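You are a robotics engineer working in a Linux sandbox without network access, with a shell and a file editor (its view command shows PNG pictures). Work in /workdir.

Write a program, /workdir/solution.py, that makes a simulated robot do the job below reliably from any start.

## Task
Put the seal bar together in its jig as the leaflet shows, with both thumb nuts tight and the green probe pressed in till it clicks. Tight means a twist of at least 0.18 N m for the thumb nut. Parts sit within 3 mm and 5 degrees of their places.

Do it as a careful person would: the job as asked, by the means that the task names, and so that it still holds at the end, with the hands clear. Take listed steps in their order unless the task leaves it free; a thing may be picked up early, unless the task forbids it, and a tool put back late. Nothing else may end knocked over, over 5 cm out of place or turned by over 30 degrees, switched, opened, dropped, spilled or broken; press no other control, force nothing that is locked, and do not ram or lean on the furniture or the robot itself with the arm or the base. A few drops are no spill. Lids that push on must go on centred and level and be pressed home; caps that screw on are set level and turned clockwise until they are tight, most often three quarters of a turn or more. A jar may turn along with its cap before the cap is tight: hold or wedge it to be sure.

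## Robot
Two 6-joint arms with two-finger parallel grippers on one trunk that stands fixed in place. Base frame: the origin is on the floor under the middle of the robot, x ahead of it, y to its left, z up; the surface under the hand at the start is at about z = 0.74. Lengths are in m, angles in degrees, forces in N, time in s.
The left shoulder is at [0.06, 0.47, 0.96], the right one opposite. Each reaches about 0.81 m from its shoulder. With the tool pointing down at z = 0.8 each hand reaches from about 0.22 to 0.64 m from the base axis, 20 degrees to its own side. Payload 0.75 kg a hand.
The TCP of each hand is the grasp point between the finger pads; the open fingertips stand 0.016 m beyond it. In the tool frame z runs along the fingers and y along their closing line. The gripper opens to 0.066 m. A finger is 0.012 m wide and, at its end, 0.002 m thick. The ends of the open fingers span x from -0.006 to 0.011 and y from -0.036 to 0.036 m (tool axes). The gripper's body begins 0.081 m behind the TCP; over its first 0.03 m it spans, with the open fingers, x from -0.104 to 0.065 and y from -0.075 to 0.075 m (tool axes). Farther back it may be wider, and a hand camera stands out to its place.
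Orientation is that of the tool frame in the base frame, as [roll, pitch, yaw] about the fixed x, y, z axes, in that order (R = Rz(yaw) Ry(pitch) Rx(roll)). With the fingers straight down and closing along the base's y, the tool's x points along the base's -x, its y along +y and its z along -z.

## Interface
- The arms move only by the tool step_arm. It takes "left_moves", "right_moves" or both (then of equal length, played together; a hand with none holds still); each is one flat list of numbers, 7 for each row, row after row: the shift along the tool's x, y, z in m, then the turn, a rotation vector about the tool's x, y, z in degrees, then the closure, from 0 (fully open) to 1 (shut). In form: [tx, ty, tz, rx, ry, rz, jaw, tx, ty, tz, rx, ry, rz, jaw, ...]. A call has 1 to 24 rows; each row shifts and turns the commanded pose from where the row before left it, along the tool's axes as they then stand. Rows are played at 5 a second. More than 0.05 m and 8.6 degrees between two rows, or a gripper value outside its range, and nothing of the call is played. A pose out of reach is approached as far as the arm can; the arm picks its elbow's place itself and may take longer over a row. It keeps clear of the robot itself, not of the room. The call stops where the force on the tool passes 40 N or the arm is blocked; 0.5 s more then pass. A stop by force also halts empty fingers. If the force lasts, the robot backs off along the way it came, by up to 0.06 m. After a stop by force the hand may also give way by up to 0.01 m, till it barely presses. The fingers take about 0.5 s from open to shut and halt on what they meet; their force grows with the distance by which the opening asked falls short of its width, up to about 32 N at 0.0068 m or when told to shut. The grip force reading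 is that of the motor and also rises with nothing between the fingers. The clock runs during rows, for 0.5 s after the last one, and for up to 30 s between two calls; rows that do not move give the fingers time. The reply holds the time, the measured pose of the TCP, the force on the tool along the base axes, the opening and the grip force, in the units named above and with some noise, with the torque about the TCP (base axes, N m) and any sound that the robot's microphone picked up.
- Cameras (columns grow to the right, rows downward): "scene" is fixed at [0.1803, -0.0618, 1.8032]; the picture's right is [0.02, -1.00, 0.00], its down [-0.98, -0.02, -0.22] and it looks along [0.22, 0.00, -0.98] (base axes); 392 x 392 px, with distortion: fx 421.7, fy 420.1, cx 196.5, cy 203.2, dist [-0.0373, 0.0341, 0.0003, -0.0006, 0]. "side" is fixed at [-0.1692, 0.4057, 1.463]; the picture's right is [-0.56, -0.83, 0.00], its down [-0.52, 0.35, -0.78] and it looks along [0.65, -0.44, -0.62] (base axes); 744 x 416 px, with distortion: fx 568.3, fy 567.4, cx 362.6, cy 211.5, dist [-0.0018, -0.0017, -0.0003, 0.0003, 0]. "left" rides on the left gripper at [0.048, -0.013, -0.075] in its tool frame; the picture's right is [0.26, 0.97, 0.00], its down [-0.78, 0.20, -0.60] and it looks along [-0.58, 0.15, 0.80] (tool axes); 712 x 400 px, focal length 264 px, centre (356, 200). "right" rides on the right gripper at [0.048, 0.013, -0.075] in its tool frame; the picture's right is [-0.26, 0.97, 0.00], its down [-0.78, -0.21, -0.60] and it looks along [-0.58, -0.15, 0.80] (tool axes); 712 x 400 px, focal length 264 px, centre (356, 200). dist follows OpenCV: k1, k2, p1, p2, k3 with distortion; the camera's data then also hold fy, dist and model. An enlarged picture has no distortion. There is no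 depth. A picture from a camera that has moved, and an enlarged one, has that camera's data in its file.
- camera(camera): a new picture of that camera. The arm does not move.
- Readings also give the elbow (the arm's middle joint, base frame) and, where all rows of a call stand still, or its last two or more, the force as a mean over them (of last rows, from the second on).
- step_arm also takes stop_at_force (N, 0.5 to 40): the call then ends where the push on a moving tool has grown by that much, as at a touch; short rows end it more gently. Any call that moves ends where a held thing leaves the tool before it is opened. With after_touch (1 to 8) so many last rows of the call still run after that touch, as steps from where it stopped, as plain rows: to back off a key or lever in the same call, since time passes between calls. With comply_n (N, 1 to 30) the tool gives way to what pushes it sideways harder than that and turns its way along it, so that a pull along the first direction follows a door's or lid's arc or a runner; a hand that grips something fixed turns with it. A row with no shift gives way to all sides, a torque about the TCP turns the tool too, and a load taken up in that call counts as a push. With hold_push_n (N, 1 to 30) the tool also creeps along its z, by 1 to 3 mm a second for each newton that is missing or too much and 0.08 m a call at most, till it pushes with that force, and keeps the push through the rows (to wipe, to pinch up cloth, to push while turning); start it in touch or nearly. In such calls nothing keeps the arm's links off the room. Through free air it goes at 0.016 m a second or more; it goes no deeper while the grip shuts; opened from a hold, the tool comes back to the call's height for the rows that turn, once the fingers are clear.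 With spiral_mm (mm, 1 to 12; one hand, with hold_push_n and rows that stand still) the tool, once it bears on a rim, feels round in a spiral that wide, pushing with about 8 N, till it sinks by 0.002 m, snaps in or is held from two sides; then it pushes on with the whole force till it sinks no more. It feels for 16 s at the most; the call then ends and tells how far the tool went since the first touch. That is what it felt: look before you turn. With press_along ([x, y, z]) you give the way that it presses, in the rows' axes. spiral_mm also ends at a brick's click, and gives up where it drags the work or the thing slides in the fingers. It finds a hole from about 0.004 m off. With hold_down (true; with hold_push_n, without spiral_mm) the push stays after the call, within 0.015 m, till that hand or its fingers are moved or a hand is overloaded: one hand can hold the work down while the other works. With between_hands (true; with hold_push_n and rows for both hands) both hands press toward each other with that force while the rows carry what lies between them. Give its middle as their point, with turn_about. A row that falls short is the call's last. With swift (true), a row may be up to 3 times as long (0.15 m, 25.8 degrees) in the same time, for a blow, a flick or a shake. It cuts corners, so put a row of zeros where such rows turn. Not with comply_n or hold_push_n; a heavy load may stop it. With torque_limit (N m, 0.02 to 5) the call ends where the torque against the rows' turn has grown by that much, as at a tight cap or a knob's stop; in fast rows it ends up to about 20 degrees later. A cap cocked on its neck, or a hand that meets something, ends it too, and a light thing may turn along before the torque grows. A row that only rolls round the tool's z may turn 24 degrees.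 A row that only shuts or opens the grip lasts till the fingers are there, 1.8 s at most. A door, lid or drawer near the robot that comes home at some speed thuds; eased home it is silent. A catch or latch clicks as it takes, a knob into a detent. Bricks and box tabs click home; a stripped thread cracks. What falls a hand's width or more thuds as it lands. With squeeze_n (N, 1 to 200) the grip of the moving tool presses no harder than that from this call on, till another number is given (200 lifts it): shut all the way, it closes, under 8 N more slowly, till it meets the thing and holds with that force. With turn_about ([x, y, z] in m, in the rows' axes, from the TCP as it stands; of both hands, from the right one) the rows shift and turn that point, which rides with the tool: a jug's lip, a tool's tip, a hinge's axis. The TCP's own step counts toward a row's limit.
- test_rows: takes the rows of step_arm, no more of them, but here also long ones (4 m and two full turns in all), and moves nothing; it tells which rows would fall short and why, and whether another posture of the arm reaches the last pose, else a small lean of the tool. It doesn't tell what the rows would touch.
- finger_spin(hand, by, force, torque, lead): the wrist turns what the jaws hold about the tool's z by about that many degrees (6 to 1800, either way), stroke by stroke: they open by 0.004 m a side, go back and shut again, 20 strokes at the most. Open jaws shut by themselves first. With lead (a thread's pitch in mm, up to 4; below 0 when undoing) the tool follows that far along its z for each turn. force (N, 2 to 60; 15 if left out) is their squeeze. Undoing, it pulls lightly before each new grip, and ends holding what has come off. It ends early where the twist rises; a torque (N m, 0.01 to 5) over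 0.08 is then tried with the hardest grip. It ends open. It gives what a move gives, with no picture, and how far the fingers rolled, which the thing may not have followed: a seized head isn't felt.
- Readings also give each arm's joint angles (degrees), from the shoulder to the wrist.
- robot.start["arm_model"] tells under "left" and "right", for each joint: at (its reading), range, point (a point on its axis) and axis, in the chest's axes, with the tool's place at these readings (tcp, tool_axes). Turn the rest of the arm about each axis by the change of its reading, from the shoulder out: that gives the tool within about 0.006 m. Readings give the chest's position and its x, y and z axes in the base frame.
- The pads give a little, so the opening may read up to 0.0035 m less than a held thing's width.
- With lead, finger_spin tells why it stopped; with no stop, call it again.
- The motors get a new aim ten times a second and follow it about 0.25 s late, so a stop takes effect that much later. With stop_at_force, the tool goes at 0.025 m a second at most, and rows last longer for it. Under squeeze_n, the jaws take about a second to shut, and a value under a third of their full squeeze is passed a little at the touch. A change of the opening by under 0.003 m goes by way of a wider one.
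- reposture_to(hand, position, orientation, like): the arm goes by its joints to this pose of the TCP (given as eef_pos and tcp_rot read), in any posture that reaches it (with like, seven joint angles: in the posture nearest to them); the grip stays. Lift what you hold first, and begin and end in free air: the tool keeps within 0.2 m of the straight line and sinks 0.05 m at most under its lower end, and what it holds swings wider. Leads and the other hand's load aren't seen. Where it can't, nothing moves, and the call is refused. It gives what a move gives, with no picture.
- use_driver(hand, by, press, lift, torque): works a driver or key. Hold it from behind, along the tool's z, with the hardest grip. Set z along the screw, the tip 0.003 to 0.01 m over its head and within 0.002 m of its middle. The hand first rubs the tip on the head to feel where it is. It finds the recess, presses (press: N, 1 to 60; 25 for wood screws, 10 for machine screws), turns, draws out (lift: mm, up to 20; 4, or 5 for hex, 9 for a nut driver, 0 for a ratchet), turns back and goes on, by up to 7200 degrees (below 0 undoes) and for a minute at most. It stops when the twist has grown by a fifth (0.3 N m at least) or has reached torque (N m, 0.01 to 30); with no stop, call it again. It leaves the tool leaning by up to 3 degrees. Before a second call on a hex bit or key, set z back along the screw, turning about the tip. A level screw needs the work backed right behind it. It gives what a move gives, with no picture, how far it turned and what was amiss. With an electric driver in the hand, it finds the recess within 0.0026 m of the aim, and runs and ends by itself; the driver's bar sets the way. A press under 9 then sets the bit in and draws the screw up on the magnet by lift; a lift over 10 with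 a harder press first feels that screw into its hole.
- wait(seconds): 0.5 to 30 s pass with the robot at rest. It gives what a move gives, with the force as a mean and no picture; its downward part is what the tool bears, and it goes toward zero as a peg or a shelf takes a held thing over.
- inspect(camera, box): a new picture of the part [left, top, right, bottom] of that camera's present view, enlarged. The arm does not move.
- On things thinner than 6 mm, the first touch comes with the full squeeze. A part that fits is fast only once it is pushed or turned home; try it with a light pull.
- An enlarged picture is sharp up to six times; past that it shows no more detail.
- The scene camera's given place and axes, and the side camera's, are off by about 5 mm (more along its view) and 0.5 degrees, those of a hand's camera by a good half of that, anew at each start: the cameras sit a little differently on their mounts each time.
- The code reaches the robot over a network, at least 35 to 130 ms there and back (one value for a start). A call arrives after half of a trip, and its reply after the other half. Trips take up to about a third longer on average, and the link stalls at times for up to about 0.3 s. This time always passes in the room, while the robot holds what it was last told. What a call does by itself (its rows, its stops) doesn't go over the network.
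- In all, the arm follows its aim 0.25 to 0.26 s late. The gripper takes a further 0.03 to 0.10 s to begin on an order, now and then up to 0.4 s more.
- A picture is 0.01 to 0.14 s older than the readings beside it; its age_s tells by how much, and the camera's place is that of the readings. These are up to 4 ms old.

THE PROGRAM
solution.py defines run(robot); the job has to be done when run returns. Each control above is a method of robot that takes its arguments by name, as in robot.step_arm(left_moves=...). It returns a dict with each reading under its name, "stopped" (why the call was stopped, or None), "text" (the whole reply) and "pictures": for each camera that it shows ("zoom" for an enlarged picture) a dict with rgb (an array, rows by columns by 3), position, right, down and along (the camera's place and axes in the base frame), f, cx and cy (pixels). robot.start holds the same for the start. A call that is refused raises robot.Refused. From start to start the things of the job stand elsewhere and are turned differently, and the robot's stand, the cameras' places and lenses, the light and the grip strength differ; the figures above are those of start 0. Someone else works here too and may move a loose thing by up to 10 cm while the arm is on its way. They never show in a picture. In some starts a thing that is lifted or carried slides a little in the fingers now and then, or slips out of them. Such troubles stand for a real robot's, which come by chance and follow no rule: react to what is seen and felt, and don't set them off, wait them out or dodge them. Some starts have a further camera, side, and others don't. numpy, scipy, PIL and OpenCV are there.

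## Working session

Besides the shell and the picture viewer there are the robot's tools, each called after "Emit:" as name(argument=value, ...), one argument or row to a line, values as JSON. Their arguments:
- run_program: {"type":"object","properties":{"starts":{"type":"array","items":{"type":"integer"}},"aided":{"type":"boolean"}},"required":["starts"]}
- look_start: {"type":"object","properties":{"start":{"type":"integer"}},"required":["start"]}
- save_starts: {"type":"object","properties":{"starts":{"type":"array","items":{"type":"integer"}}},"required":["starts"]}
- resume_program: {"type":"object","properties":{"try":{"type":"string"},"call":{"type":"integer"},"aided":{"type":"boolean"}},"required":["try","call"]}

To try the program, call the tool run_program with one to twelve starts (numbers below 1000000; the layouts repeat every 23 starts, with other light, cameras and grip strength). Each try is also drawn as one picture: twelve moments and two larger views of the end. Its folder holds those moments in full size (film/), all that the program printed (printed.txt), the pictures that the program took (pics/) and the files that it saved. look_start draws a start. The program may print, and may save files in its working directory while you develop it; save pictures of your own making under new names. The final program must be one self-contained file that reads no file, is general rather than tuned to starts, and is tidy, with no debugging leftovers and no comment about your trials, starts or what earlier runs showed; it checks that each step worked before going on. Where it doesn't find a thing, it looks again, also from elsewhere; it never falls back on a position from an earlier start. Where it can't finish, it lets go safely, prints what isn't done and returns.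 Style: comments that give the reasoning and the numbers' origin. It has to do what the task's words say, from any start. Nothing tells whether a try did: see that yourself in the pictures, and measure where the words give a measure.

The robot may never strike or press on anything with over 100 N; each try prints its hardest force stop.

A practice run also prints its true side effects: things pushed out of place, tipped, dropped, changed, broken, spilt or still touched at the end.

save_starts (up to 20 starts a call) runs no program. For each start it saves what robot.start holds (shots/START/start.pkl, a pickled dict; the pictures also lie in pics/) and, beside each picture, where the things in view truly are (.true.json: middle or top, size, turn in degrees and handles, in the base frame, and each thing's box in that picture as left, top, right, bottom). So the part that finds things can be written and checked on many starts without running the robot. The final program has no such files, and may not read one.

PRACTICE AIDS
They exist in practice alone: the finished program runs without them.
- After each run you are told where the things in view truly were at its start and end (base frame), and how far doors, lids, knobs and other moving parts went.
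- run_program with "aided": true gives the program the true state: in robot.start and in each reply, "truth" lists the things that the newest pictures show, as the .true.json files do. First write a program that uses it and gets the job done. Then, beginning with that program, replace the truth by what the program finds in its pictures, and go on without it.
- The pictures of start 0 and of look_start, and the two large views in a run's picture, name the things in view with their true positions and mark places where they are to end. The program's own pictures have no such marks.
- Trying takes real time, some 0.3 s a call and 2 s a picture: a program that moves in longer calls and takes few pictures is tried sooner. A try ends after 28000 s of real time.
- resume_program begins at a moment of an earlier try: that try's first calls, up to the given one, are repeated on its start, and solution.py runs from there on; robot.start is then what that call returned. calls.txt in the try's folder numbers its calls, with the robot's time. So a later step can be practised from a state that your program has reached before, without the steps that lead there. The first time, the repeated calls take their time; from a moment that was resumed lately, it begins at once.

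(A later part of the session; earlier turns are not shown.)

```bash
cd /workdir; cat lib.py show.py p3.py k4.py f.sh res.sh src/dbg.py src/r0.py src/r1.py; ls runs/029_start50 | head -40
```

```text
from dev import *
for f in ('a_geo','b_vision','c_shapes','d_arm','e_bench','f_eyes','g_plan','h_job'):
    if os.path.exists(f'/workdir/src/{f}.py'): exec(open(f'/workdir/src/{f}.py').read())
def campose(p): return frame(p['position'],M(p).T)
def overlay(shot,items,solids=(),im=None,col=(255,0,0)):
    im=shot.rgb.astype(np.uint8).copy() if im is None else im
    for shape,T in items:
        e=shape.outline(apply(inv(T),shot.pose[:3,3])); P=apply(T,e[:,:3]); P=P[shot.sees(P,list(solids)+shape.solids_at(T))]
        for u in shot.pixels(P)[0]: cv2.circle(im,tuple(np.round(u*16).astype(int)),13,col,-1,cv2.LINE_AA,4)
    return im
def wire(shot,solids,im=None,col=(0,255,0)):
    im=shot.rgb.astype(np.uint8).copy() if im is None else im
    for s in solids:
        uv,z=shot.pixels(s.corners)
        if (z>.005).all(): cv2.polylines(im,[cv2.convexHull(np.clip(uv,-5000,5000).round().astype(np.int32))],True,col,1,cv2.LINE_AA)
    return im
def mount(s):
    R=np.array([[-.2542*s,.9672,0],[-.7766,-.2032*s,-.5963],[-.5764,-.1527*s,.8028]]);u,_,vt=np.linalg.svd(R)
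    return frame([.0489-.0035,.0121*s,-.0744],(u@vt).T)
def shape_of(n):
    v=globals()[n]; return getattr(v,'shape',v)
class Run:
    def __init__(s,d):
        d='runs/'+d
        s.d=d; s.log,s.calls=pickle.load(open(d+'/log.pkl','rb')); s.files=sorted(glob.glob(d+'/pics/*_zoom.png'),key=lambda f:int(os.path.basename(f).split('_')[0]))[-len(s.log):]
    def shot(s,i,pose=None):
        l=s.log[i]; x=Shot(load(s.files[i]),l['pose'] if pose is None else pose,l['tint']); x.screens=[Solid(*c) for c in l['screens']]; return x
    def show(s,i,screens=False):
        l=s.log[i]; x=s.shot(i); im=x.rgb.astype(np.uint8).copy()
        for f in l['fits']:
            x.pose=f['pose']
            if f['name']!='?': im=overlay(x,[(shape_of(f['name']),f['T'])],[Solid(*c) for c in f['solids']],im)
        if screens: im=wire(x,[c.at(x.pose) for c in x.screens],im)
        cv2.putText(im,str(i),(3,14),0,.5,(255,255,0)); return im
def cp(path):
    import io,zlib
    class U(pickle.Unpickler):
        def persistent_load(s,k): return cv2.imdecode(np.frombuffer(k[1],np.uint8),1).astype(np.float32) if isinstance(k,tuple) else None if k=='robot' else np.zeros((*eval(k[3:]),3),np.uint8) if k.startswith('rgb') else globals()[k]
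    return U(io.BytesIO(zlib.decompress(open(glob.glob('runs/'+path+'*.bin')[0],'rb').read()))).load()[0]
def dprint(*a): print(*a)
def relief_im(g,c,half=150,scale=3):
    i,j=cells(np.array(c)); h=g.heights[max(0,i-half):i+half,max(0,j-half):j+half]
    im=cv2.applyColorMap(np.clip((h-TABLE)/.06*255,0,255).astype(np.uint8),cv2.COLORMAP_JET)[...,::-1]
    return cv2.resize(np.ascontiguousarray(im[::-1,::-1]),None,fx=scale,fy=scale,interpolation=0)
from lib import *
import sys
r=Run(sys.argv[1]); mont([r.show(int(i),len(sys.argv[2])>1) for i in sys.argv[4:]],'v/a.png',int(sys.argv[2][0]),float(sys.argv[3]))
from lib import *
import sys
r=Run(sys.argv[1]); mont([r.shot(int(i)).rgb.astype(np.uint8) for i in sys.argv[4:]],'v/a.png',int(sys.argv[2][0]),float(sys.argv[3]))
from lib import *
import re,sys
np.set_printoptions(suppress=True,linewidth=200,precision=1)
log,calls=pickle.load(open('runs/'+sys.argv[1]+'/log.pkl','rb'))
a,b=float(sys.argv[2]),float(sys.argv[3])
for c in calls:
    t=float(re.search(r'clock: ([\d.]+)',c['text']).group(1))
    if a<=t<=b:
        n=c['name']; g=lambda k: re.search(n+'_'+k+r': (.*)',c['text']).group(1)
        print(t,n,c['n'],c['pose'][:3,3]*1e3,c['pose'][:3,2]*10,deg(c['aim']-c['q']),g('contact_force'),g('moment'),g('finger_gap'),g('finger_force'),c['stopped'] or '', [l for l in c['text'].split('\n') if 'heard' in l])
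#!/bin/bash
grep -v "fit \|sink\|stroke \|push\|SURVEY\|TIPS\|REPLY.*stops so far\|  from " runs/$1/dbg.txt | cut -c1-${2:-150}
#!/bin/bash
# res.sh CHECKPOINT.bin experiment : build a solution.py that resumes from a checkpoint
cd /workdir; echo "STATE='$(base64 -w0 $1)'" > src/state.py; ./build.sh state $2 dbg

# ---- development only
import pickle, time as _time
def show(A, B): return (offset(A, B) * [1e3, 1e3, 1e3, 57.3, 57.3, 57.3]).round(1)
_LOG = []
import builtins as _b
_OUT = open('dbg.txt', 'w')
def dprint(*a): _b.print(*a, file=_OUT); _OUT.flush()
def print(*a): _b.print(*a); dprint('##', *a)
_shot0 = Eyes.shot
def _shot(self, camera, box=None):
    s = _shot0(self, camera, box); s.index = len(_LOG); s.camera = camera
    _LOG.append(dict(camera=camera, pose=s.pose.copy(), tint=self.tint[camera], screens=[(x.corners, x.planes) for x in s.screens], fits=[],
                     arms={n: (a.pose, a.q, a.gap, a.mount, a.errors) for n, a in self.arms.items()}))
    return s
Eyes.shot = _shot
_locate0 = locate
def _name(shape):
    if len(shape.edges) > len(BAR.edges): return 'BAR'
    for k, v in globals().items():
        if v is shape or getattr(v, 'shape', None) is shape: return k
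    return '?'
def locate(shape, T, shots, sigma, pivot=None, solids=()):
    f = _locate0(shape, T, shots, sigma, pivot, solids)
    o = offset(T, f.pose)
    dprint('   fit', _name(shape), [(s.camera, s.index) for s in shots], f.found, round(f.share, 2), 'moved', (o[:3] * 1e3).round(1), deg(o[3:]).round(1),
          'sd', (np.sqrt(np.diag(f.cov)) * [1e3, 1e3, 1e3, 57, 57, 57]).round(1))
    for s in shots: _LOG[s.index]['fits'].append(dict(name=_name(shape), T0=T, T=f.pose, sigma=sigma, pivot=pivot, pose=s.pose.copy(), share=f.share, group=[x.index for x in shots],
                                                      solids=[(x.corners, x.planes) for x in solids]))
    return f
_CALLS = []; _TRUTH = []
_play0 = Arm.play
def _play(self, aims, **k):
    q0 = self.q; r = _play0(self, aims, **k)
    _CALLS.append(dict(name=self.name, q0=q0, aim=self.aim, q=self.q, edges=np.array([self.lead(self.q,-np.ones(6)),self.lead(self.q,np.ones(6))]), pose=self.pose, n=len(aims), text=self.reply['text'], stopped=r))
    if r: dprint('   STOP', self.name, r)
    odd = [l for l in self.reply['text'].split('\n') if not l.startswith(('left', 'right', 'chest', 'clock', 'stop'))]
    if odd: dprint('   REPLY', self.reply['clock'], odd)
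    return r
Arm.play = _play
np.set_printoptions(suppress=True, linewidth=200, precision=4)
import io, zlib, base64
def _shared(): return {k: v for k, v in globals().items() if isinstance(v, (Kind, Shape))}
class _Counted:
    def __init__(s, robot, n=0): s._r, s.n, s.start = robot, n, robot.start; s.Refused = robot.Refused
    def __getattr__(s, k):
        f = getattr(s._r, k)
        def g(**a):
            s.n += 1; r = f(**a)
            if k == 'inspect' and r.get('truth'): _TRUTH.append((s.n, len(_LOG), r['truth']))
            return r
        return g
def checkpoint(job, label, extra=None):
    ids = {id(v): k for k, v in _shared().items()}; robot = job.eyes.robot; ids[id(robot)] = 'robot'
    class P(pickle.Pickler):
        def persistent_id(s, o):
            if id(o) in ids: return ids[id(o)]
            if isinstance(o, type) and globals().get(o.__name__) is o and o.__name__ in ('Job', 'Arm', 'Eyes', 'Relief', 'Part', 'Shape', 'Solid', 'Move', 'Load'): return o.__name__
            if isinstance(o, np.ndarray) and o.dtype == np.uint8 and o.ndim == 3: return 'rgb%d,%d' % o.shape[:2]
            if isinstance(o, np.ndarray) and o.dtype == np.float32 and o.ndim == 3: return ('jpg', cv2.imencode('.jpg', o.astype(np.uint8), [1, 97])[1].tobytes())
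    job.bench.grown = {}
    f = io.BytesIO(); P(f).dump((job, extra, robot.n)); open('cp_%s_%d.bin' % (label, robot.n), 'wb').write(zlib.compress(f.getvalue()))
    dprint('CHECKPOINT', label, robot.n, 'clock', max(a.reply['clock'] for a in job.arms))
def restore(robot):
    class U(pickle.Unpickler):
        def persistent_load(s, k): return cv2.imdecode(np.frombuffer(k[1], np.uint8), 1).astype(np.float32) if isinstance(k, tuple) else robot if k == 'robot' else np.zeros((*eval(k[3:]), 3), np.uint8) if k.startswith('rgb') else globals()[k]
    job, extra, robot.n = U(io.BytesIO(zlib.decompress(base64.b64decode(STATE)))).load()
    job.unplaced = [(k, next(s for s in k.seats if np.allclose(s, seat))) for k, seat in job.unplaced]
    return job, extra
_run0 = run
def run(robot):
    robot = _Counted(robot)
    try: _run0(robot)
    except Exception:
        import traceback; print(traceback.format_exc()[-400:])
    finally: import resource; dprint('RSS MB', resource.getrusage(0).ru_maxrss // 1024, 'cpu', _time.process_time()); pickle.dump((_LOG, _CALLS), open('log.pkl', 'wb')); pickle.dump(_TRUTH, open('truth.pkl', 'wb'))

def run(robot):
    job, x = restore(robot)
    job.begin = job.make_room = lambda: None
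    job.work()

def run(robot):
    # go on from a "trouble" checkpoint, and stop once the part in work is fitted
    job, x = restore(robot)
    kept = [(job.in_work, job.hints, job.earlier)]
    def step():
        if kept:
            job.in_work, job.hints, job.earlier = kept.pop()
            raise Trouble('resumed')
        job.fit_next()
    job.attempt('fitting', step)
    job.withdraw()
calls.txt
cp_clamp_over_262.bin
cp_heater_over_116.bin
cp_heater_over_192.bin
cp_left1_835.bin
cp_left2_639.bin
cp_left3_358.bin
cp_left4_290.bin
cp_left5_212.bin
cp_left6_147.bin
cp_left7_72.bin
cp_nut_over_397.bin
cp_nut_over_684.bin
cp_nut_standing_421.bin
cp_nut_standing_595.bin
cp_nut_standing_711.bin
cp_plate_over_336.bin
cp_probe_over_875.bin
cp_probe_standing_912.bin
cp_trouble_568.bin
cp_trouble_580.bin
cp_trouble_587.bin
dbg.txt
film
film.png
log.pkl
pics
printed.txt
solution.py
truth.pkl
```

```bash
cd /workdir; grep -n "" runs/029_start50/dbg.txt | sed -n '/left4/,/left3/p' | grep -v sink | cut -c1-200; python3 show.py 029_start50 2 0.8 132 133 134 135 136 137
```

```text
188:CHECKPOINT left4 290 clock 415.8
189:   fit RACK [('scene', 125), ('scene', 126), ('scene', 127), ('scene', 128)] 131 0.74 moved [-1.7  5.5 -0. ] [-0.   0.  -0.4] sd [0.1 0.1 0.1 0.1 0.1 0.1]
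190:   fit RACK [('scene', 125), ('scene', 126), ('scene', 127), ('scene', 128)] 131 0.74 moved [-1.1  3.4 -0. ] [-0.   0.   3.6] sd [0.1 0.1 0.1 0.1 0.1 0.1]
191:   fit STAND [('scene', 125), ('scene', 126), ('scene', 127), ('scene', 128)] 178 0.91 moved [ 8.7 -7.   0. ] [-0.  -0.  -0.6] sd [0.1 0.1 0.1 0.1 0.1 0.3]
192:   fit STAND [('scene', 125), ('scene', 126), ('scene', 127), ('scene', 128)] 178 0.91 moved [ 0.9 -7.8  0. ] [-0.  -0.  11.3] sd [0.1 0.1 0.1 0.1 0.1 0.3]
193:   fit PLATE [('scene', 129)] 344 0.99 moved [1.8 0.1 0. ] [12.6  0.7  0.5] sd [0.2 0.2 0.5 0.1 0.1 0. ]
194:   fit NUT [('scene', 130)] 103 0.84 moved [ 2.7 -0.4 -0. ] [ 0. -0. -0.] sd [0.1 0.1 0.1 0.1 0.1 3. ]
195:   fit NUT [('scene', 131)] 106 0.82 moved [ 2.4 -2.3 -0. ] [0. 0. 0.] sd [0.1 0.1 0.1 0.1 0.1 3. ]
196:   fit PROBE [('scene', 132)] 162 0.57 moved [-0.5  1.1 -0. ] [-0.  -0.   1.5] sd [0.1 0.1 0.1 0.1 0.1 0.1]
197:SURVEY [('plate', [-47.0, -381.0, 5.0]), ('nut', [-104.0, -49.0, 0.0]), ('nut', [196.0, -270.0, 0.0]), ('probe', [-131.0, -165.0, 9.0])]
198:   fit PLATE [('right', 133)] 95 0.55 moved [ 20.1 -21.8  -3.8] [-11.   -1.6   5.4] sd [0.1 0.1 0.3 1.1 0.5 0.1]
199:   fit PLATE [('right', 134)] 101 0.59 moved [27.8 -2.5 -0.1] [-0.7  0.  -0.3] sd [0.1 0.1 0.4 0.9 0.5 0.1]
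200:   fit PLATE [('right', 135)] 106 0.65 moved [-0.3 -0.  -0.4] [-0.6 -0.2 -0. ] sd [0.1 0.1 0.3 1.  0.4 0.1]
201:MOVE plate right 32 direct [ 6. 59. 56. -5. 89. -4.] [ 0.     -0.005   0.0182  1.    ]
202:   fit PLATE [('right', 136)] 106 0.65 moved [0.1 0.  0.2] [ 0.2  0.1 -0. ] sd [0.1 0.1 0.2 0.6 0.3 0.1]
203:   at pick [-0.3  0.6  1.1  0.   0.2 -0.1] 1.1
204:   gap 0.0537 held [-3.5414 -0.6836 19.5176]
205:   fit PLATE [('right', 137)] 90 0.68 moved [-0.1 -0.1  0.1] [-0.6  0.3 -0.1] sd [0.2 0.1 0.2 0.6 0.2 0.3]
206:   place mark [16.3186] raised 0.0
207:   fit PLATE [('right', 138)] 87 0.65 moved [-0.1  0.  -0.2] [-0.4  0.1 -0.1] sd [0.2 0.1 0.2 0.6 0.2 0.3]
208:   fit BAR [('left', 139)] 414 0.57 moved [-0.7  0.   0. ] [0.3 0.9 0.3] sd [0.2 0.2 0.2 0.  0.1 0.1]
209:   fit BAR [('right', 140)] 46 1.0 moved [-0.5 -0.3  0.1] [-0.1  0.   0.1] sd [0.6 1.1 1.3 0.3 0.3 0.1]
210:   fit PLATE [('left', 139), ('scene', 141)] 141 0.41 moved [0.7 0.5 0.7] [ 0.1  0.6 -0.3] sd [0.1 0.1 0.1 0.3 0.1 0.5]
211:   fit PLATE [('left', 139), ('scene', 141)] 142 0.42 moved [0.7 0.5 0.7] [ 0.1  0.6 -0.4] sd [0.1 0.1 0.1 0.3 0.1 0.5]
212:   over [ 1.9  0.3 29.7  0.   0.5 -0.7]
213:   fit BAR [('left', 142)] 409 0.58 moved [-0.9  0.1 -0.2] [0.2 0.8 0.3] sd [0.2 0.2 0.2 0.  0.1 0.1]
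214:   fit BAR [('right', 143)] 49 1.0 moved [-0.7 -0.  -0.1] [-0.   0.   0.1] sd [0.6 1.5 1.5 0.3 0.3 0.1]
215:   fit PLATE [('left', 142), ('scene', 144)] 147 0.42 moved [ 0.3 -0.1 -0.4] [-0.1 -0.  -0.2] sd [0.1 0.1 0.1 0.2 0.1 0.4]
216:   fit PLATE [('left', 142), ('scene', 144)] 147 0.42 moved [ 0.3 -0.1 -0.4] [-0.1 -0.  -0.2] sd [0.1 0.1 0.1 0.3 0.1 0.4]
217:   over [ 2.5  1.3 26.8  0.2 -0.3 -0.3]
218:CHECKPOINT plate_over 336 clock 484.7
226:   fit BAR [('left', 145)] 354 0.61 moved [-1.   0.5  0. ] [0.1 0.6 0.2] sd [0.3 0.2 0.2 0.1 0.1 0.1]
227:   fit BAR [('right', 146)] 54 0.39 moved [-0.5 -0.1  0.4] [ 0.  -0.1  0.1] sd [0.1 0.3 1.  0.2 0.2 0.1]
228:   fit PLATE [('left', 145), ('scene', 147)] 147 0.46 moved [-0.3  0.2  0.1] [0.1 0.2 0.1] sd [0.1 0.1 0.1 0.3 0.1 0.4]
229:   fit PLATE [('left', 145), ('scene', 147)] 147 0.46 moved [-0.3  0.1  0. ] [0.1 0.2 0.1] sd [0.1 0.1 0.1 0.3 0.1 0.5]
230:   before release [ 0.   1.   0.5  0.2  0.4 -0. ]
231:   fit BAR [('left', 148)] 372 0.61 moved [-0.8  0.4 -0.3] [0.  0.7 0.2] sd [0.2 0.2 0.2 0.1 0.1 0.1]
232:   fit BAR [('right', 149)] 152 0.47 moved [-0.6 -0.2 -0.1] [-0.2 -0.4  0.1] sd [0.1 0.3 0.2 0.1 0.1 0. ]
233:   fit PLATE [('left', 148), ('right', 149), ('scene', 150)] 329 0.55 moved [ 0.1  0.8 -0.4] [ 0.  -1.2  0.3] sd [0.  0.1 0.  0.1 0.1 0.1]
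234:SEATED plate [ 0.1  0.8 -0.4  0.  -1.2  0.3] 0.55
235:CHECKPOINT left3 358 clock 508.7
```

View /workdir/v/a.png

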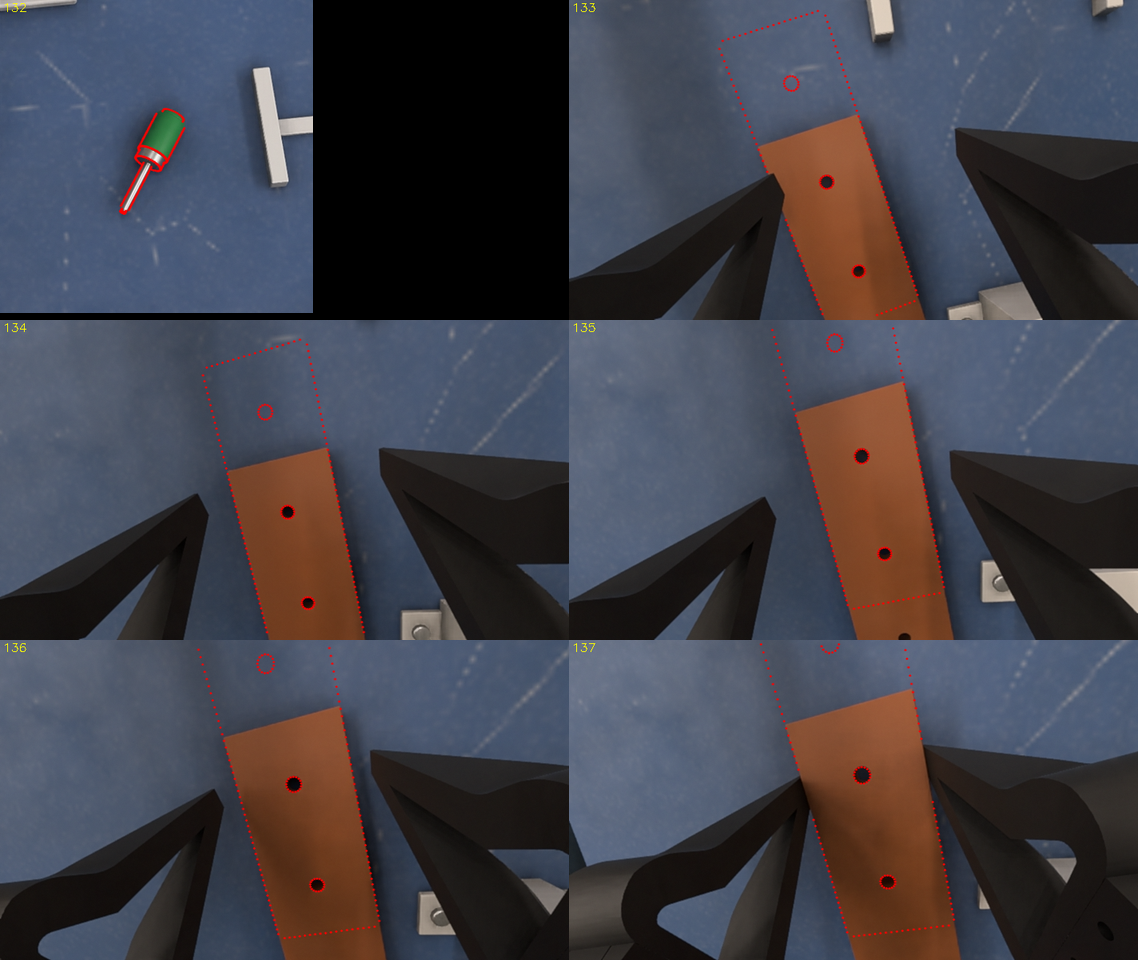

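```bash
cd /workdir; ./f.sh 029_start22 170 | sed -n '/left5/,$p' | head -60; ls runs/029_start22/*.bin
```

```text
CHECKPOINT left5 453 clock 622.1
MOVE clamp right 6 direct [ 57.  67.  49.  36.  21. -46.] [0.     0.0551 0.0164 1.    ]
   at pick [ 0.4  0.8  1.   0.3  0.2 -0.2] -1.2
   gap 0.0538 held [-23.2007   0.296   52.0915]
   place mark [17.1247] raised 0.0
   over [-1.7 -1.  41.8 -6.8 -0.9 -0.5]
   over [-1.3 -1.1 39.4 -4.4 -0.5 -0. ]
   over [-1.6 -1.1 40.  -5.  -0.5 -0.3]
   over [-1.7 -1.1 39.1 -4.2 -0.3 -0.5]
CHECKPOINT clamp_over 516 clock 707.7
   CAUGHT 26.08735000503937
   CAUGHT 26.308531472901908
   CAUGHT 19.82950793328242
   CAUGHT 20.80444117082303
   CAUGHT 22.6682092835363
   STOP right stopped in row 2 (right hand): the force on the tool passed its limit at 40 N (the readings are from after the stop); the commanded pose is now the measured
## While fitting the clamp: stopped in row 2 (right hand): the force on the tool passed its limit at 40 N (the readings are from after the stop); the commanded pose is no
CHECKPOINT trouble 588 clock 788.6
   STOP right stopped in row 4 (right hand): the force on the tool passed its limit at 40 N (the readings are from after the stop); the commanded pose is now the measured
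## While fitting the clamp: stopped in row 4 (right hand): the force on the tool passed its limit at 40 N (the readings are from after the stop); the commanded pose is no
CHECKPOINT trouble 589 clock 790.0
   STOP right stopped in row 4 (right hand): the force on the tool passed its limit at 40 N (the readings are from after the stop); the commanded pose is now the measured
## While fitting the clamp: stopped in row 4 (right hand): the force on the tool passed its limit at 40 N (the readings are from after the stop); the commanded pose is no
CHECKPOINT trouble 590 clock 791.2
   STOP right stopped in row 4 (right hand): the force on the tool passed its limit at 40 N (the readings are from after the stop); the commanded pose is now the measured
## While fitting the clamp: stopped in row 4 (right hand): the force on the tool passed its limit at 40 N (the readings are from after the stop); the commanded pose is no
CHECKPOINT trouble 591 clock 792.5
   STOP right stopped in row 4 (right hand): the force on the tool passed its limit at 40 N (the readings are from after the stop); the commanded pose is now the measured
## While fitting the clamp: stopped in row 4 (right hand): the force on the tool passed its limit at 40 N (the readings are from after the stop); the commanded pose is no
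CHECKPOINT trouble 592 clock 793.9
   STOP right stopped in row 4 (right hand): the force on the tool passed its limit at 40 N (the readings are from after the stop); the commanded pose is now the measured
## While fitting the clamp: stopped in row 4 (right hand): the force on the tool passed its limit at 40 N (the readings are from after the stop); the commanded pose is no
CHECKPOINT trouble 593 clock 795.1
   STOP right stopped in row 4 (right hand): the force on the tool passed its limit at 40 N (the readings are from after the stop); the commanded pose is now the measured
## While fitting the clamp: stopped in row 4 (right hand): the force on the tool passed its limit at 40 N (the readings are from after the stop); the commanded pose is no
CHECKPOINT trouble 594 clock 796.4
   STOP right stopped in row 4 (right hand): the force on the tool passed its limit at 40 N (the readings are from after the stop); the commanded pose is now the measured
## While fitting the clamp: stopped in row 4 (right hand): the force on the tool passed its limit at 40 N (the readings are from after the stop); the commanded pose is no
CHECKPOINT trouble 595 clock 797.8
   STOP right stopped in row 4 (right hand): the force on the tool passed its limit at 40 N (the readings are from after the stop); the commanded pose is now the measured
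## While taking the hands away: stopped in row 4 (right hand): the force on the tool passed its limit at 40 N (the readings are from after the stop); the commanded pose i
CHECKPOINT trouble 596 clock 799.0
   STOP right stopped in row 4 (right hand): the force on the tool passed its limit at 40 N (the readings are from after the stop); the commanded pose is now the measured
## While taking the hands away: stopped in row 4 (right hand): the force on the tool passed its limit at 40 N (the readings are from after the stop); the commanded pose i
CHECKPOINT trouble 597 clock 800.3
   STOP right stopped in row 4 (right hand): the force on the tool passed its limit at 40 N (the readings are from after the stop); the commanded pose is now the measured
## While taking the hands away: stopped in row 4 (right hand): the force on the tool passed its limit at 40 N (the readings are from after the stop); the commanded pose i
CHECKPOINT trouble 598 clock 801.6
   STOP right stopped in row 4 (right hand): the force on the tool passed its limit at 40 N (the readings are from after the stop); the commanded pose is now the measured
## While taking the hands away: stopped in row 4 (right hand): the force on the tool passed its limit at 40 N (the readings are from after the stop); the commanded pose i
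CHECKPOINT trouble 599 clock 802.9
   STOP right stopped in row 5 (right hand): the held thing left the tool; the commanded pose is now the measured one
## While taking the hands away: stopped in row 5 (right hand): the held thing left the tool; the commanded pose is now the measured one
CHECKPOINT trouble 600 clock 804.5
## Not fitted: clamp, plate, nut, nut, probe
RSS MB 294 cpu 133.933151802
runs/029_start22/cp_clamp_over_516.bin
runs/029_start22/cp_heater_over_169.bin
runs/029_start22/cp_heater_over_261.bin
runs/029_start22/cp_heater_over_346.bin
runs/029_start22/cp_heater_over_436.bin
runs/029_start22/cp_heater_standing_361.bin
runs/029_start22/cp_left5_453.bin
runs/029_start22/cp_left6_383.bin
runs/029_start22/cp_left7_70.bin
runs/029_start22/cp_trouble_588.bin
runs/029_start22/cp_trouble_589.bin
runs/029_start22/cp_trouble_590.bin
runs/029_start22/cp_trouble_591.bin
runs/029_start22/cp_trouble_592.bin
runs/029_start22/cp_trouble_593.bin
runs/029_start22/cp_trouble_594.bin
runs/029_start22/cp_trouble_595.bin
runs/029_start22/cp_trouble_596.bin
runs/029_start22/cp_trouble_597.bin
runs/029_start22/cp_trouble_598.bin
runs/029_start22/cp_trouble_599.bin
runs/029_start22/cp_trouble_600.bin
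```

View /workdir/runs/029_start22/film.png

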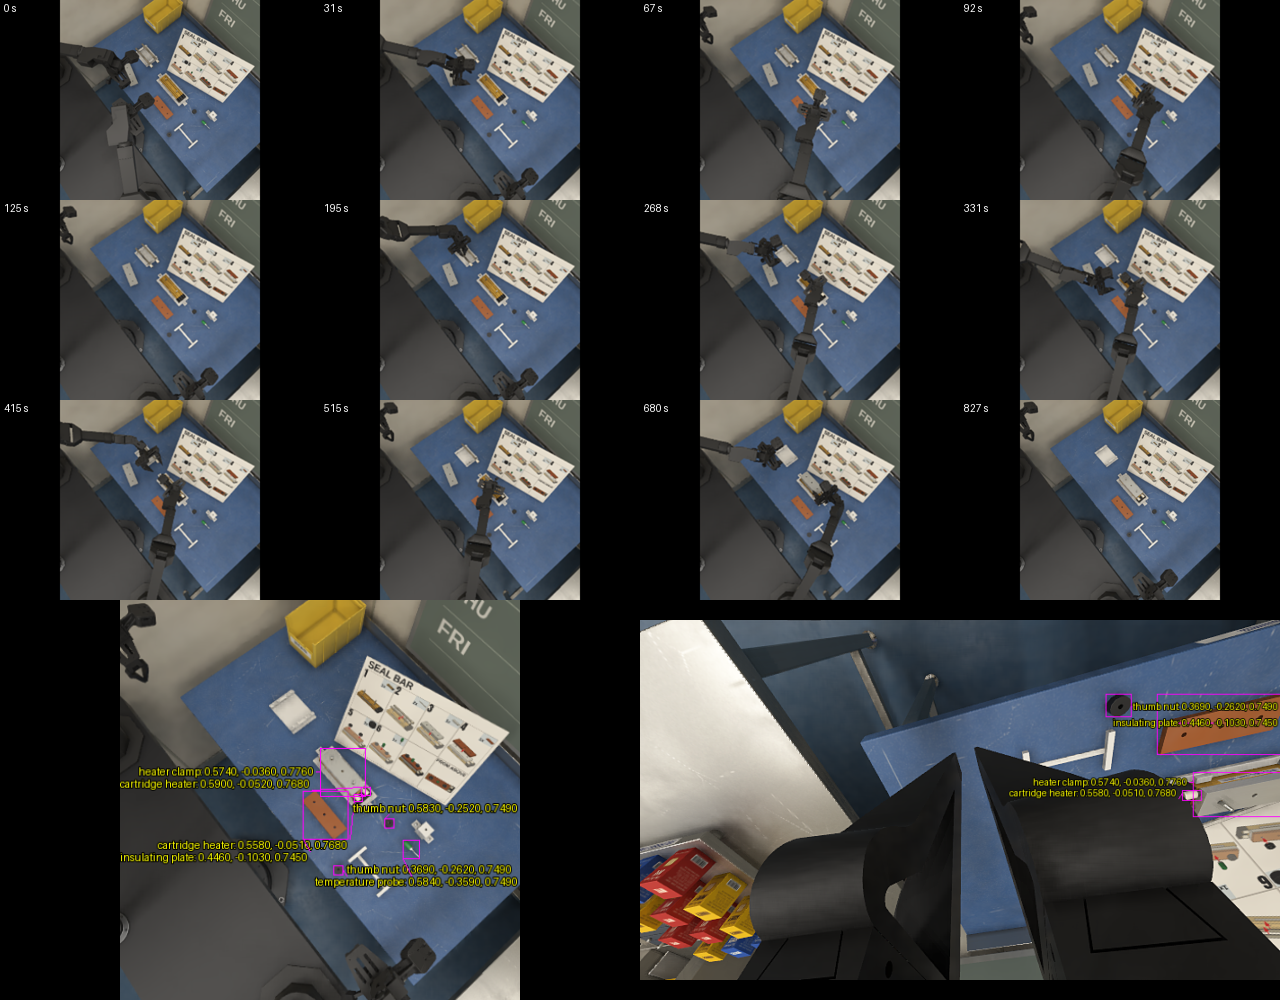

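```bash
cd /workdir; grep -n "" runs/029_start22/dbg.txt | sed -n '/left5/,/trouble 588/p' | grep -v "sink\|fit BAR" | cut -c1-170; python3 k4.py 029_start22 700 806 | cut -c1-190 | awk 'NR%2==1'
```

```text
229:CHECKPOINT left5 453 clock 622.1
230:   fit RACK [('scene', 154), ('scene', 155), ('scene', 156), ('scene', 157)] 123 0.75 moved [-1.8 -0.5 -0. ] [-0.   0.   0.4] sd [0.1 0.2 0.1 0.1 0.1 0.2]
231:   fit RACK [('scene', 154), ('scene', 155), ('scene', 156), ('scene', 157)] 122 0.76 moved [-1.1  2.1 -0. ] [-0.   0.   4.4] sd [0.1 0.2 0.1 0.1 0.1 0.2]
232:   fit STAND [('scene', 154), ('scene', 155), ('scene', 156), ('scene', 157)] 155 0.99 moved [ 9.7 -1.3  0. ] [ 0.  -0.   0.4] sd [0.1 0.1 0.1 0.1 0.1 0.3]
233:   fit STAND [('scene', 154), ('scene', 155), ('scene', 156), ('scene', 157)] 154 0.98 moved [-0.9  0.5 -0. ] [ 0. -0. 16.] sd [0.1 0.1 0.1 0.1 0.1 0.3]
234:   fit CLAMP [('scene', 158)] 231 0.97 moved [ 0.1  1.3 -0. ] [ 0. -0. -1.] sd [0.  0.1 0.1 0.1 0.1 0. ]
235:   fit PLATE [('scene', 159)] 185 0.61 moved [-0.3  1.7 -0.1] [-1.6  2.8 -0.6] sd [0.1 0.1 0.5 0.3 0.4 0.1]
236:   fit NUT [('scene', 160)] 65 0.73 moved [-1.8 -0.2  0. ] [ 0. -0. -0.] sd [0.1 0.1 0.1 0.1 0.1 3. ]
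237:   fit NUT [('scene', 161)] 112 0.92 moved [ 2.5 -0.9 -0. ] [ 0. -0. -0.] sd [0.1 0.1 0.1 0.1 0.1 3. ]
238:   fit PROBE [('scene', 162)] 92 0.44 moved [-1.9 -1.6 -0. ] [0.  0.  0.3] sd [0.1 0.1 0.1 0.1 0.1 0.2]
239:SURVEY [('clamp', [-153.0, 239.0, -0.0]), ('plate', [-130.0, -68.0, 4.0]), ('nut', [-205.0, -227.0, 0.0]), ('nut', [10.0, -216.0, 0.0]), ('probe', [9.0, -303.0, 9.0])
240:   fit CLAMP [('right', 164)] 223 0.96 moved [ 0.2 -0.3 -1.2] [-0.1  0.1  0. ] sd [0.1 0.1 0.1 0.  0.1 0. ]
241:MOVE clamp right 6 direct [ 57.  67.  49.  36.  21. -46.] [0.     0.0551 0.0164 1.    ]
242:   fit CLAMP [('right', 165)] 223 0.94 moved [0.3 0.9 0.2] [-0. -0.  0.] sd [0.  0.1 0.  0.  0.1 0. ]
243:   at pick [ 0.4  0.8  1.   0.3  0.2 -0.2] -1.2
244:   gap 0.0538 held [-23.2007   0.296   52.0915]
245:   fit CLAMP [('right', 166)] 54 0.84 moved [2.2 0.4 3.4] [-0.5  4.7  0.2] sd [0.5 0.3 0.6 0.8 1.2 0.4]
246:   place mark [17.1247] raised 0.0
247:   fit CLAMP [('right', 167)] 29 0.66 moved [3.  0.2 1.2] [-0.   5.3 -0.3] sd [0.9 0.4 0.8 0.9 2.1 0.5]
250:   fit CLAMP [('left', 168), ('right', 169), ('scene', 170)] 470 0.83 moved [ 1.1 -1.6 -7.4] [-6.6 -0.7 -1.1] sd [0.  0.1 0.  0.  0.1 0.1]
251:   over [-1.7 -1.  41.8 -6.8 -0.9 -0.5]
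254:   fit CLAMP [('left', 171), ('right', 172), ('scene', 173)] 490 0.85 moved [ 0.1 -0.5 -3.7] [-4.4 -0.3  0. ] sd [0.  0.1 0.  0.  0.1 0.1]
255:   over [-1.3 -1.1 39.4 -4.4 -0.5 -0. ]
258:   fit CLAMP [('left', 174), ('right', 175), ('scene', 176)] 499 0.8 moved [-0.  -0.6 -4.4] [-5.  -0.3 -0.4] sd [0.  0.  0.  0.  0.1 0. ]
259:   over [-1.6 -1.1 40.  -5.  -0.5 -0.3]
262:   fit CLAMP [('left', 177), ('right', 178), ('scene', 179)] 520 0.76 moved [ 0.5 -0.4 -3.3] [-4.1 -0.4 -0.5] sd [0.  0.  0.  0.  0.1 0. ]
263:   over [-1.7 -1.1 39.1 -4.2 -0.3 -0.5]
264:CHECKPOINT clamp_over 516 clock 707.7
275:   CAUGHT 26.08735000503937
280:   CAUGHT 26.308531472901908
285:   CAUGHT 19.82950793328242
290:   CAUGHT 20.80444117082303
294:   CAUGHT 22.6682092835363
295:   STOP right stopped in row 2 (right hand): the force on the tool passed its limit at 40 N (the readings are from after the stop); the commanded pose is now the meas
296:## While fitting the clamp: stopped in row 2 (right hand): the force on the tool passed its limit at 40 N (the readings are from after the stop); the commanded pose i
297:CHECKPOINT trouble 588 clock 788.6
701.9 right 2 [576.  -94.1 825.9] [-0.2  9.3 -3.6] [-1.6 -0.6  0.5 -0.1  0.5 -0.8] [-5.2, 3.6, 0.0] [-0.19, -0.05, -0.57] 0.0539 22.0  []
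703.9 right 1 [575.  -94.2 827.1] [-0.2  9.4 -3.5] [-1.  -1.5  0.5 -0.4  0.3 -0.1] [10.8, 7.5, -5.4] [-0.07, -0.02, -0.27] 0.0537 22.0  []
707.7 right 1 [574.9 -95.6 824.5] [-0.2  9.6 -2.7] [-1.  -1.4  0.4 -0.3  0.4 -0.4] [4.7, 5.6, -4.7] [-0.03, -0.08, -0.19] 0.054 22.1  []
711.7 right 2 [575.7 -96.5 822.3] [-0.4  9.8 -2. ] [-1.5 -0.2 -0.2 -0.2  0.8 -0. ] [-7.0, 3.3, 0.8] [-0.21, -0.16, -0.5] 0.054 22.8  []
714.2 right 3 [576.2 -96.2 814.9] [-0.4  9.8 -2. ] [-1.  -0.7  1.3  0.  -0.  -0.8] [0.5, 2.6, 1.8] [-0.06, 0.06, 0.1] 0.054 21.9  []
716.6 right 3 [576.3 -96.7 812.4] [-0.3  9.8 -2. ] [-0.9 -0.2  0.1 -0.4  0.3 -0.5] [-8.8, 0.0, 2.6] [0.08, 0.05, -0.1] 0.0539 22.5  []
719.1 right 3 [576.6 -97.1 808.7] [-0.4  9.8 -2. ] [-0.3 -0.2  0.8  0.1  0.3 -1. ] [4.5, 2.1, 0.9] [0.05, 0.07, -0.04] 0.0539 22.3  []
721.5 right 3 [576.7 -97.1 807.1] [-0.3  9.8 -2. ] [-0.1  0.1  0.1 -0.4 -0.1  0. ] [-11.1, -4.5, 5.5] [0.14, -0.11, -0.06] 0.0539 22.0  []
724.0 right 3 [577.1 -96.9 807. ] [-0.3  9.8 -2. ] [ 0.   0.2  1.4 -0.4 -0.5 -0.8] [-2.6, -1.8, 6.4] [-0.07, -0.07, 0.03] 0.0539 21.9  []
726.0 right 2 [576.  -96.4 808.8] [-0.3  9.8 -2.1] [-0.8 -2.6  1.6  0.2  0.9 -0.5] [13.1, 9.5, -9.9] [-0.13, -0.2, -0.49] 0.054 22.0  []
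728.1 right 2 [575.8 -96.4 809.5] [-0.3  9.8 -2. ] [-0.8 -1.4  0.9 -0.3  1.2 -0.2] [5.8, 7.6, -5.5] [-0.19, -0.26, -0.56] 0.0542 22.1  []
730.1 right 2 [575.9 -96.4 809.5] [-0.4  9.8 -2.1] [-0.2 -2.6  1.8 -0.5  0.7 -0.7] [17.8, 9.5, -12.5] [0.12, -0.07, -0.16] 0.0542 22.0  []
732.2 right 2 [575.9 -96.8 809.7] [-0.4  9.8 -2. ] [-0.1 -0.6  0.8 -0.6  1.1 -0.6] [-5.7, 1.4, 1.3] [-0.1, -0.22, -0.69] 0.0544 21.8  []
734.2 right 2 [575.6 -97.1 809.9] [-0.3  9.8 -2. ] [ 0.1 -2.4  1.3 -0.7  0.8 -0.2] [22.6, 10.8, -11.6] [0.05, -0.08, 0.12] 0.0541 22.0  []
736.7 right 3 [575.9 -97.5 808.6] [-0.4  9.8 -2. ] [ 0.3 -0.1  1.1 -0.4  0.4 -0.5] [4.2, 2.9, 1.8] [0.12, -0.17, -0.01] 0.0541 21.8  []
739.2 right 3 [576.1 -97.3 807.2] [-0.3  9.8 -2. ] [ 0.6  0.   1.1 -1.  -0.1 -0.4] [-7.0, -3.9, 8.0] [0.16, -0.12, -0.07] 0.0542 22.4  []
741.2 right 2 [575.7 -97.4 807.8] [-0.3  9.8 -2.1] [ 0.7 -0.   0.1 -0.4  1.3 -0.3] [-4.7, -0.5, 2.4] [-0.2, -0.27, -0.63] 0.0542 22.3  []
743.2 right 2 [575.8 -97.6 807.7] [-0.3  9.8 -2. ] [ 1.2 -2.7  1.6 -0.2  0.4 -0.6] [20.1, 6.5, -11.4] [0.19, -0.05, -0.04] 0.0542 21.4  []
745.3 right 2 [575.7 -97.7 807.9] [-0.3  9.8 -2.1] [ 1.7 -2.7  1.2 -0.1  1.2 -0.6] [23.7, 7.2, -14.5] [0.0, -0.11, 0.14] 0.0542 21.7  []
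747.4 right 2 [575.7 -97.7 808.5] [-0.4  9.8 -2.1] [ 1.8 -1.5  0.3  0.2  1.4 -0.6] [-3.9, -2.0, -4.5] [-0.24, -0.26, -0.8] 0.0542 21.8  []
749.4 right 2 [575.7 -97.7 808.7] [-0.3  9.8 -2.1] [ 1.8 -1.5  0.8  0.6  1.4 -0.7] [9.7, 1.4, -7.2] [-0.34, -0.1, -0.4] 0.0541 22.0  []
751.9 right 3 [576.5 -97.7 807.4] [-0.4  9.8 -2. ] [ 1.9 -0.4  0.5 -0.2  0.1 -0.7] [-10.6, -7.8, 4.5] [-0.08, -0.07, -0.21] 0.0541 21.7  []
754.3 right 3 [576.6 -97.9 800.8] [-0.3  9.8 -2.1] [ 1.8 -0.7  0.9  0.2 -0.2 -1. ] [-7.5, -7.4, 3.2] [0.05, -0.01, -0.01] 0.0541 21.7  []
756.4 right 2 [576.  -97.6 799.3] [-0.2  9.8 -2.1] [ 1.7 -3.   0.4  0.1  1.3 -0.2] [2.9, -0.2, -10.6] [-0.07, -0.23, -0.64] 0.0538 22.0  []
758.5 right 2 [574.8 -97.7 800.9] [-0.3  9.8 -2.1] [ 1.7 -3.2  0.1  0.6  2.2 -0. ] [8.8, 1.7, -14.6] [-0.36, -0.37, -0.56] 0.0543 22.0  []
760.5 right 2 [574.7 -97.8 802. ] [-0.3  9.8 -2.1] [ 1.8 -3.3 -0.1  0.9  1.8 -0.5] [10.0, 2.6, -16.6] [-0.17, -0.16, -0.47] 0.0542 21.9  []
762.6 right 2 [574.9 -97.8 802.5] [-0.3  9.8 -2.1] [ 1.8 -3.3  0.4  1.2  1.5 -0.3] [20.1, 5.0, -19.2] [-0.23, -0.12, -0.17] 0.0542 21.6  []
764.6 right 2 [574.9 -97.8 802.7] [-0.3  9.8 -2. ] [ 1.8 -2.  -0.4  1.4  1.7 -0.2] [-5.7, -4.6, -7.8] [-0.35, -0.25, -0.32] 0.0542 21.7  []
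767.1 right 3 [576.3 -97.7 801.9] [-0.3  9.8 -2. ] [ 1.8 -3.1  1.1  0.5  0.9 -1. ] [21.1, 5.0, -16.2] [0.11, 0.11, -0.11] 0.0543 21.8  []
769.5 right 3 [576.4 -97.6 801.7] [-0.3  9.8 -1.9] [ 1.8 -0.6  0.5 -0.3  0.5 -0.3] [-9.5, -7.7, 3.7] [-0.02, -0.15, -0.51] 0.0543 21.9  []
771.6 right 2 [576.2 -97.6 802.1] [-0.3  9.8 -2. ] [ 1.7 -4.   1.4  0.4  1.  -1.4] [23.6, 4.9, -19.6] [0.1, 0.02, -0.21] 0.0543 22.2  []
773.6 right 2 [575.8 -98.  803. ] [-0.3  9.8 -2.1] [ 1.7 -4.  -0.1  0.4  1.6 -0.3] [7.7, 1.1, -17.7] [-0.09, -0.19, -0.61] 0.0543 21.3  []
775.7 right 2 [575.8 -97.7 803.3] [-0.3  9.8 -2.1] [ 1.7 -2.6 -0.1  1.4  1.4 -0.2] [-1.2, -1.8, -12.2] [-0.1, -0.21, -0.4] 0.0544 22.4  []
777.7 right 2 [575.7 -97.7 803.5] [-0.4  9.8 -2.1] [ 1.7 -2.6  1.2  1.9  1.6 -0.9] [13.3, 2.4, -13.6] [-0.41, -0.16, -0.41] 0.0544 22.4  []
779.8 right 2 [575.7 -97.7 803.8] [-0.3  9.8 -2. ] [ 1.7 -2.6 -0.4  1.   1.  -0.7] [-4.5, -4.9, -10.1] [0.16, 0.01, 0.03] 0.0538 22.1  []
782.3 right 3 [576.9 -96.9 803.6] [-0.4  9.8 -1.9] [ 1.8 -4.3  1.8  1.6  0.1 -1.2] [17.8, 1.6, -18.3] [0.09, -0.04, -0.02] 0.0538 22.4  []
784.5 right 2 [576.4 -96.8 803.7] [-0.3  9.8 -2. ] [ 1.7 -4.4  0.1  0.4  1.  -0. ] [15.5, 2.8, -18.4] [0.06, -0.34, -0.44] 0.0538 21.7  []
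786.6 right 2 [576.4 -96.7 804.3] [-0.3  9.8 -2. ] [ 1.7 -4.7  0.3  0.6  1.6 -0.8] [19.2, 5.2, -21.6] [-0.26, -0.07, -0.73] 0.0538 22.3  []
788.6 right 2 [576.2 -96.8 804.2] [-0.3  9.8 -2. ] [0. 0. 0. 0. 0. 0.] [1.4, 2.8, -1.0] [0.1, -0.13, -0.02] 0.0538 22.2 stopped in row 2 (right hand): the force on the tool passed its limit 
791.2 right 7 [576.  -97.3 805. ] [-0.1  9.8 -2. ] [0. 0. 0. 0. 0. 0.] [4.2, 2.7, -2.1] [0.17, -0.06, 0.25] 0.0538 21.9 stopped in row 4 (right hand): the force on the tool passed its limit 
793.9 right 7 [575.9 -97.6 805. ] [-0.   9.8 -2. ] [0. 0. 0. 0. 0. 0.] [-0.9, 1.7, -0.5] [0.25, -0.03, 0.34] 0.0538 22.2 stopped in row 4 (right hand): the force on the tool passed its limit
796.4 right 7 [575.6 -97.7 805.4] [ 0.1  9.8 -2.1] [0. 0. 0. 0. 0. 0.] [-2.1, 2.3, -0.6] [0.27, 0.0, 0.52] 0.0538 21.8 stopped in row 4 (right hand): the force on the tool passed its limit a
799.0 right 7 [575.1 -97.7 805.9] [ 0.2  9.8 -2.1] [0. 0. 0. 0. 0. 0.] [3.4, 1.7, -1.9] [0.26, -0.02, 0.56] 0.0542 21.7 stopped in row 4 (right hand): the force on the tool passed its limit 
801.6 right 7 [574.1 -97.8 807.5] [ 0.3  9.8 -2.1] [0. 0. 0. 0. 0. 0.] [-5.6, 0.3, -0.4] [0.25, 0.03, 0.46] 0.0541 22.1 stopped in row 4 (right hand): the force on the tool passed its limit 
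804.5 right 7 [570.  -87.9 857.7] [ 0.2  9.8 -1.7] [0. 0. 0. 0. 0. 0.] [-11.2, -2.8, 3.7] [0.01, -0.07, -0.08] 0.0 16.4 stopped in row 5 (right hand): the held thing left the tool; the comma
```

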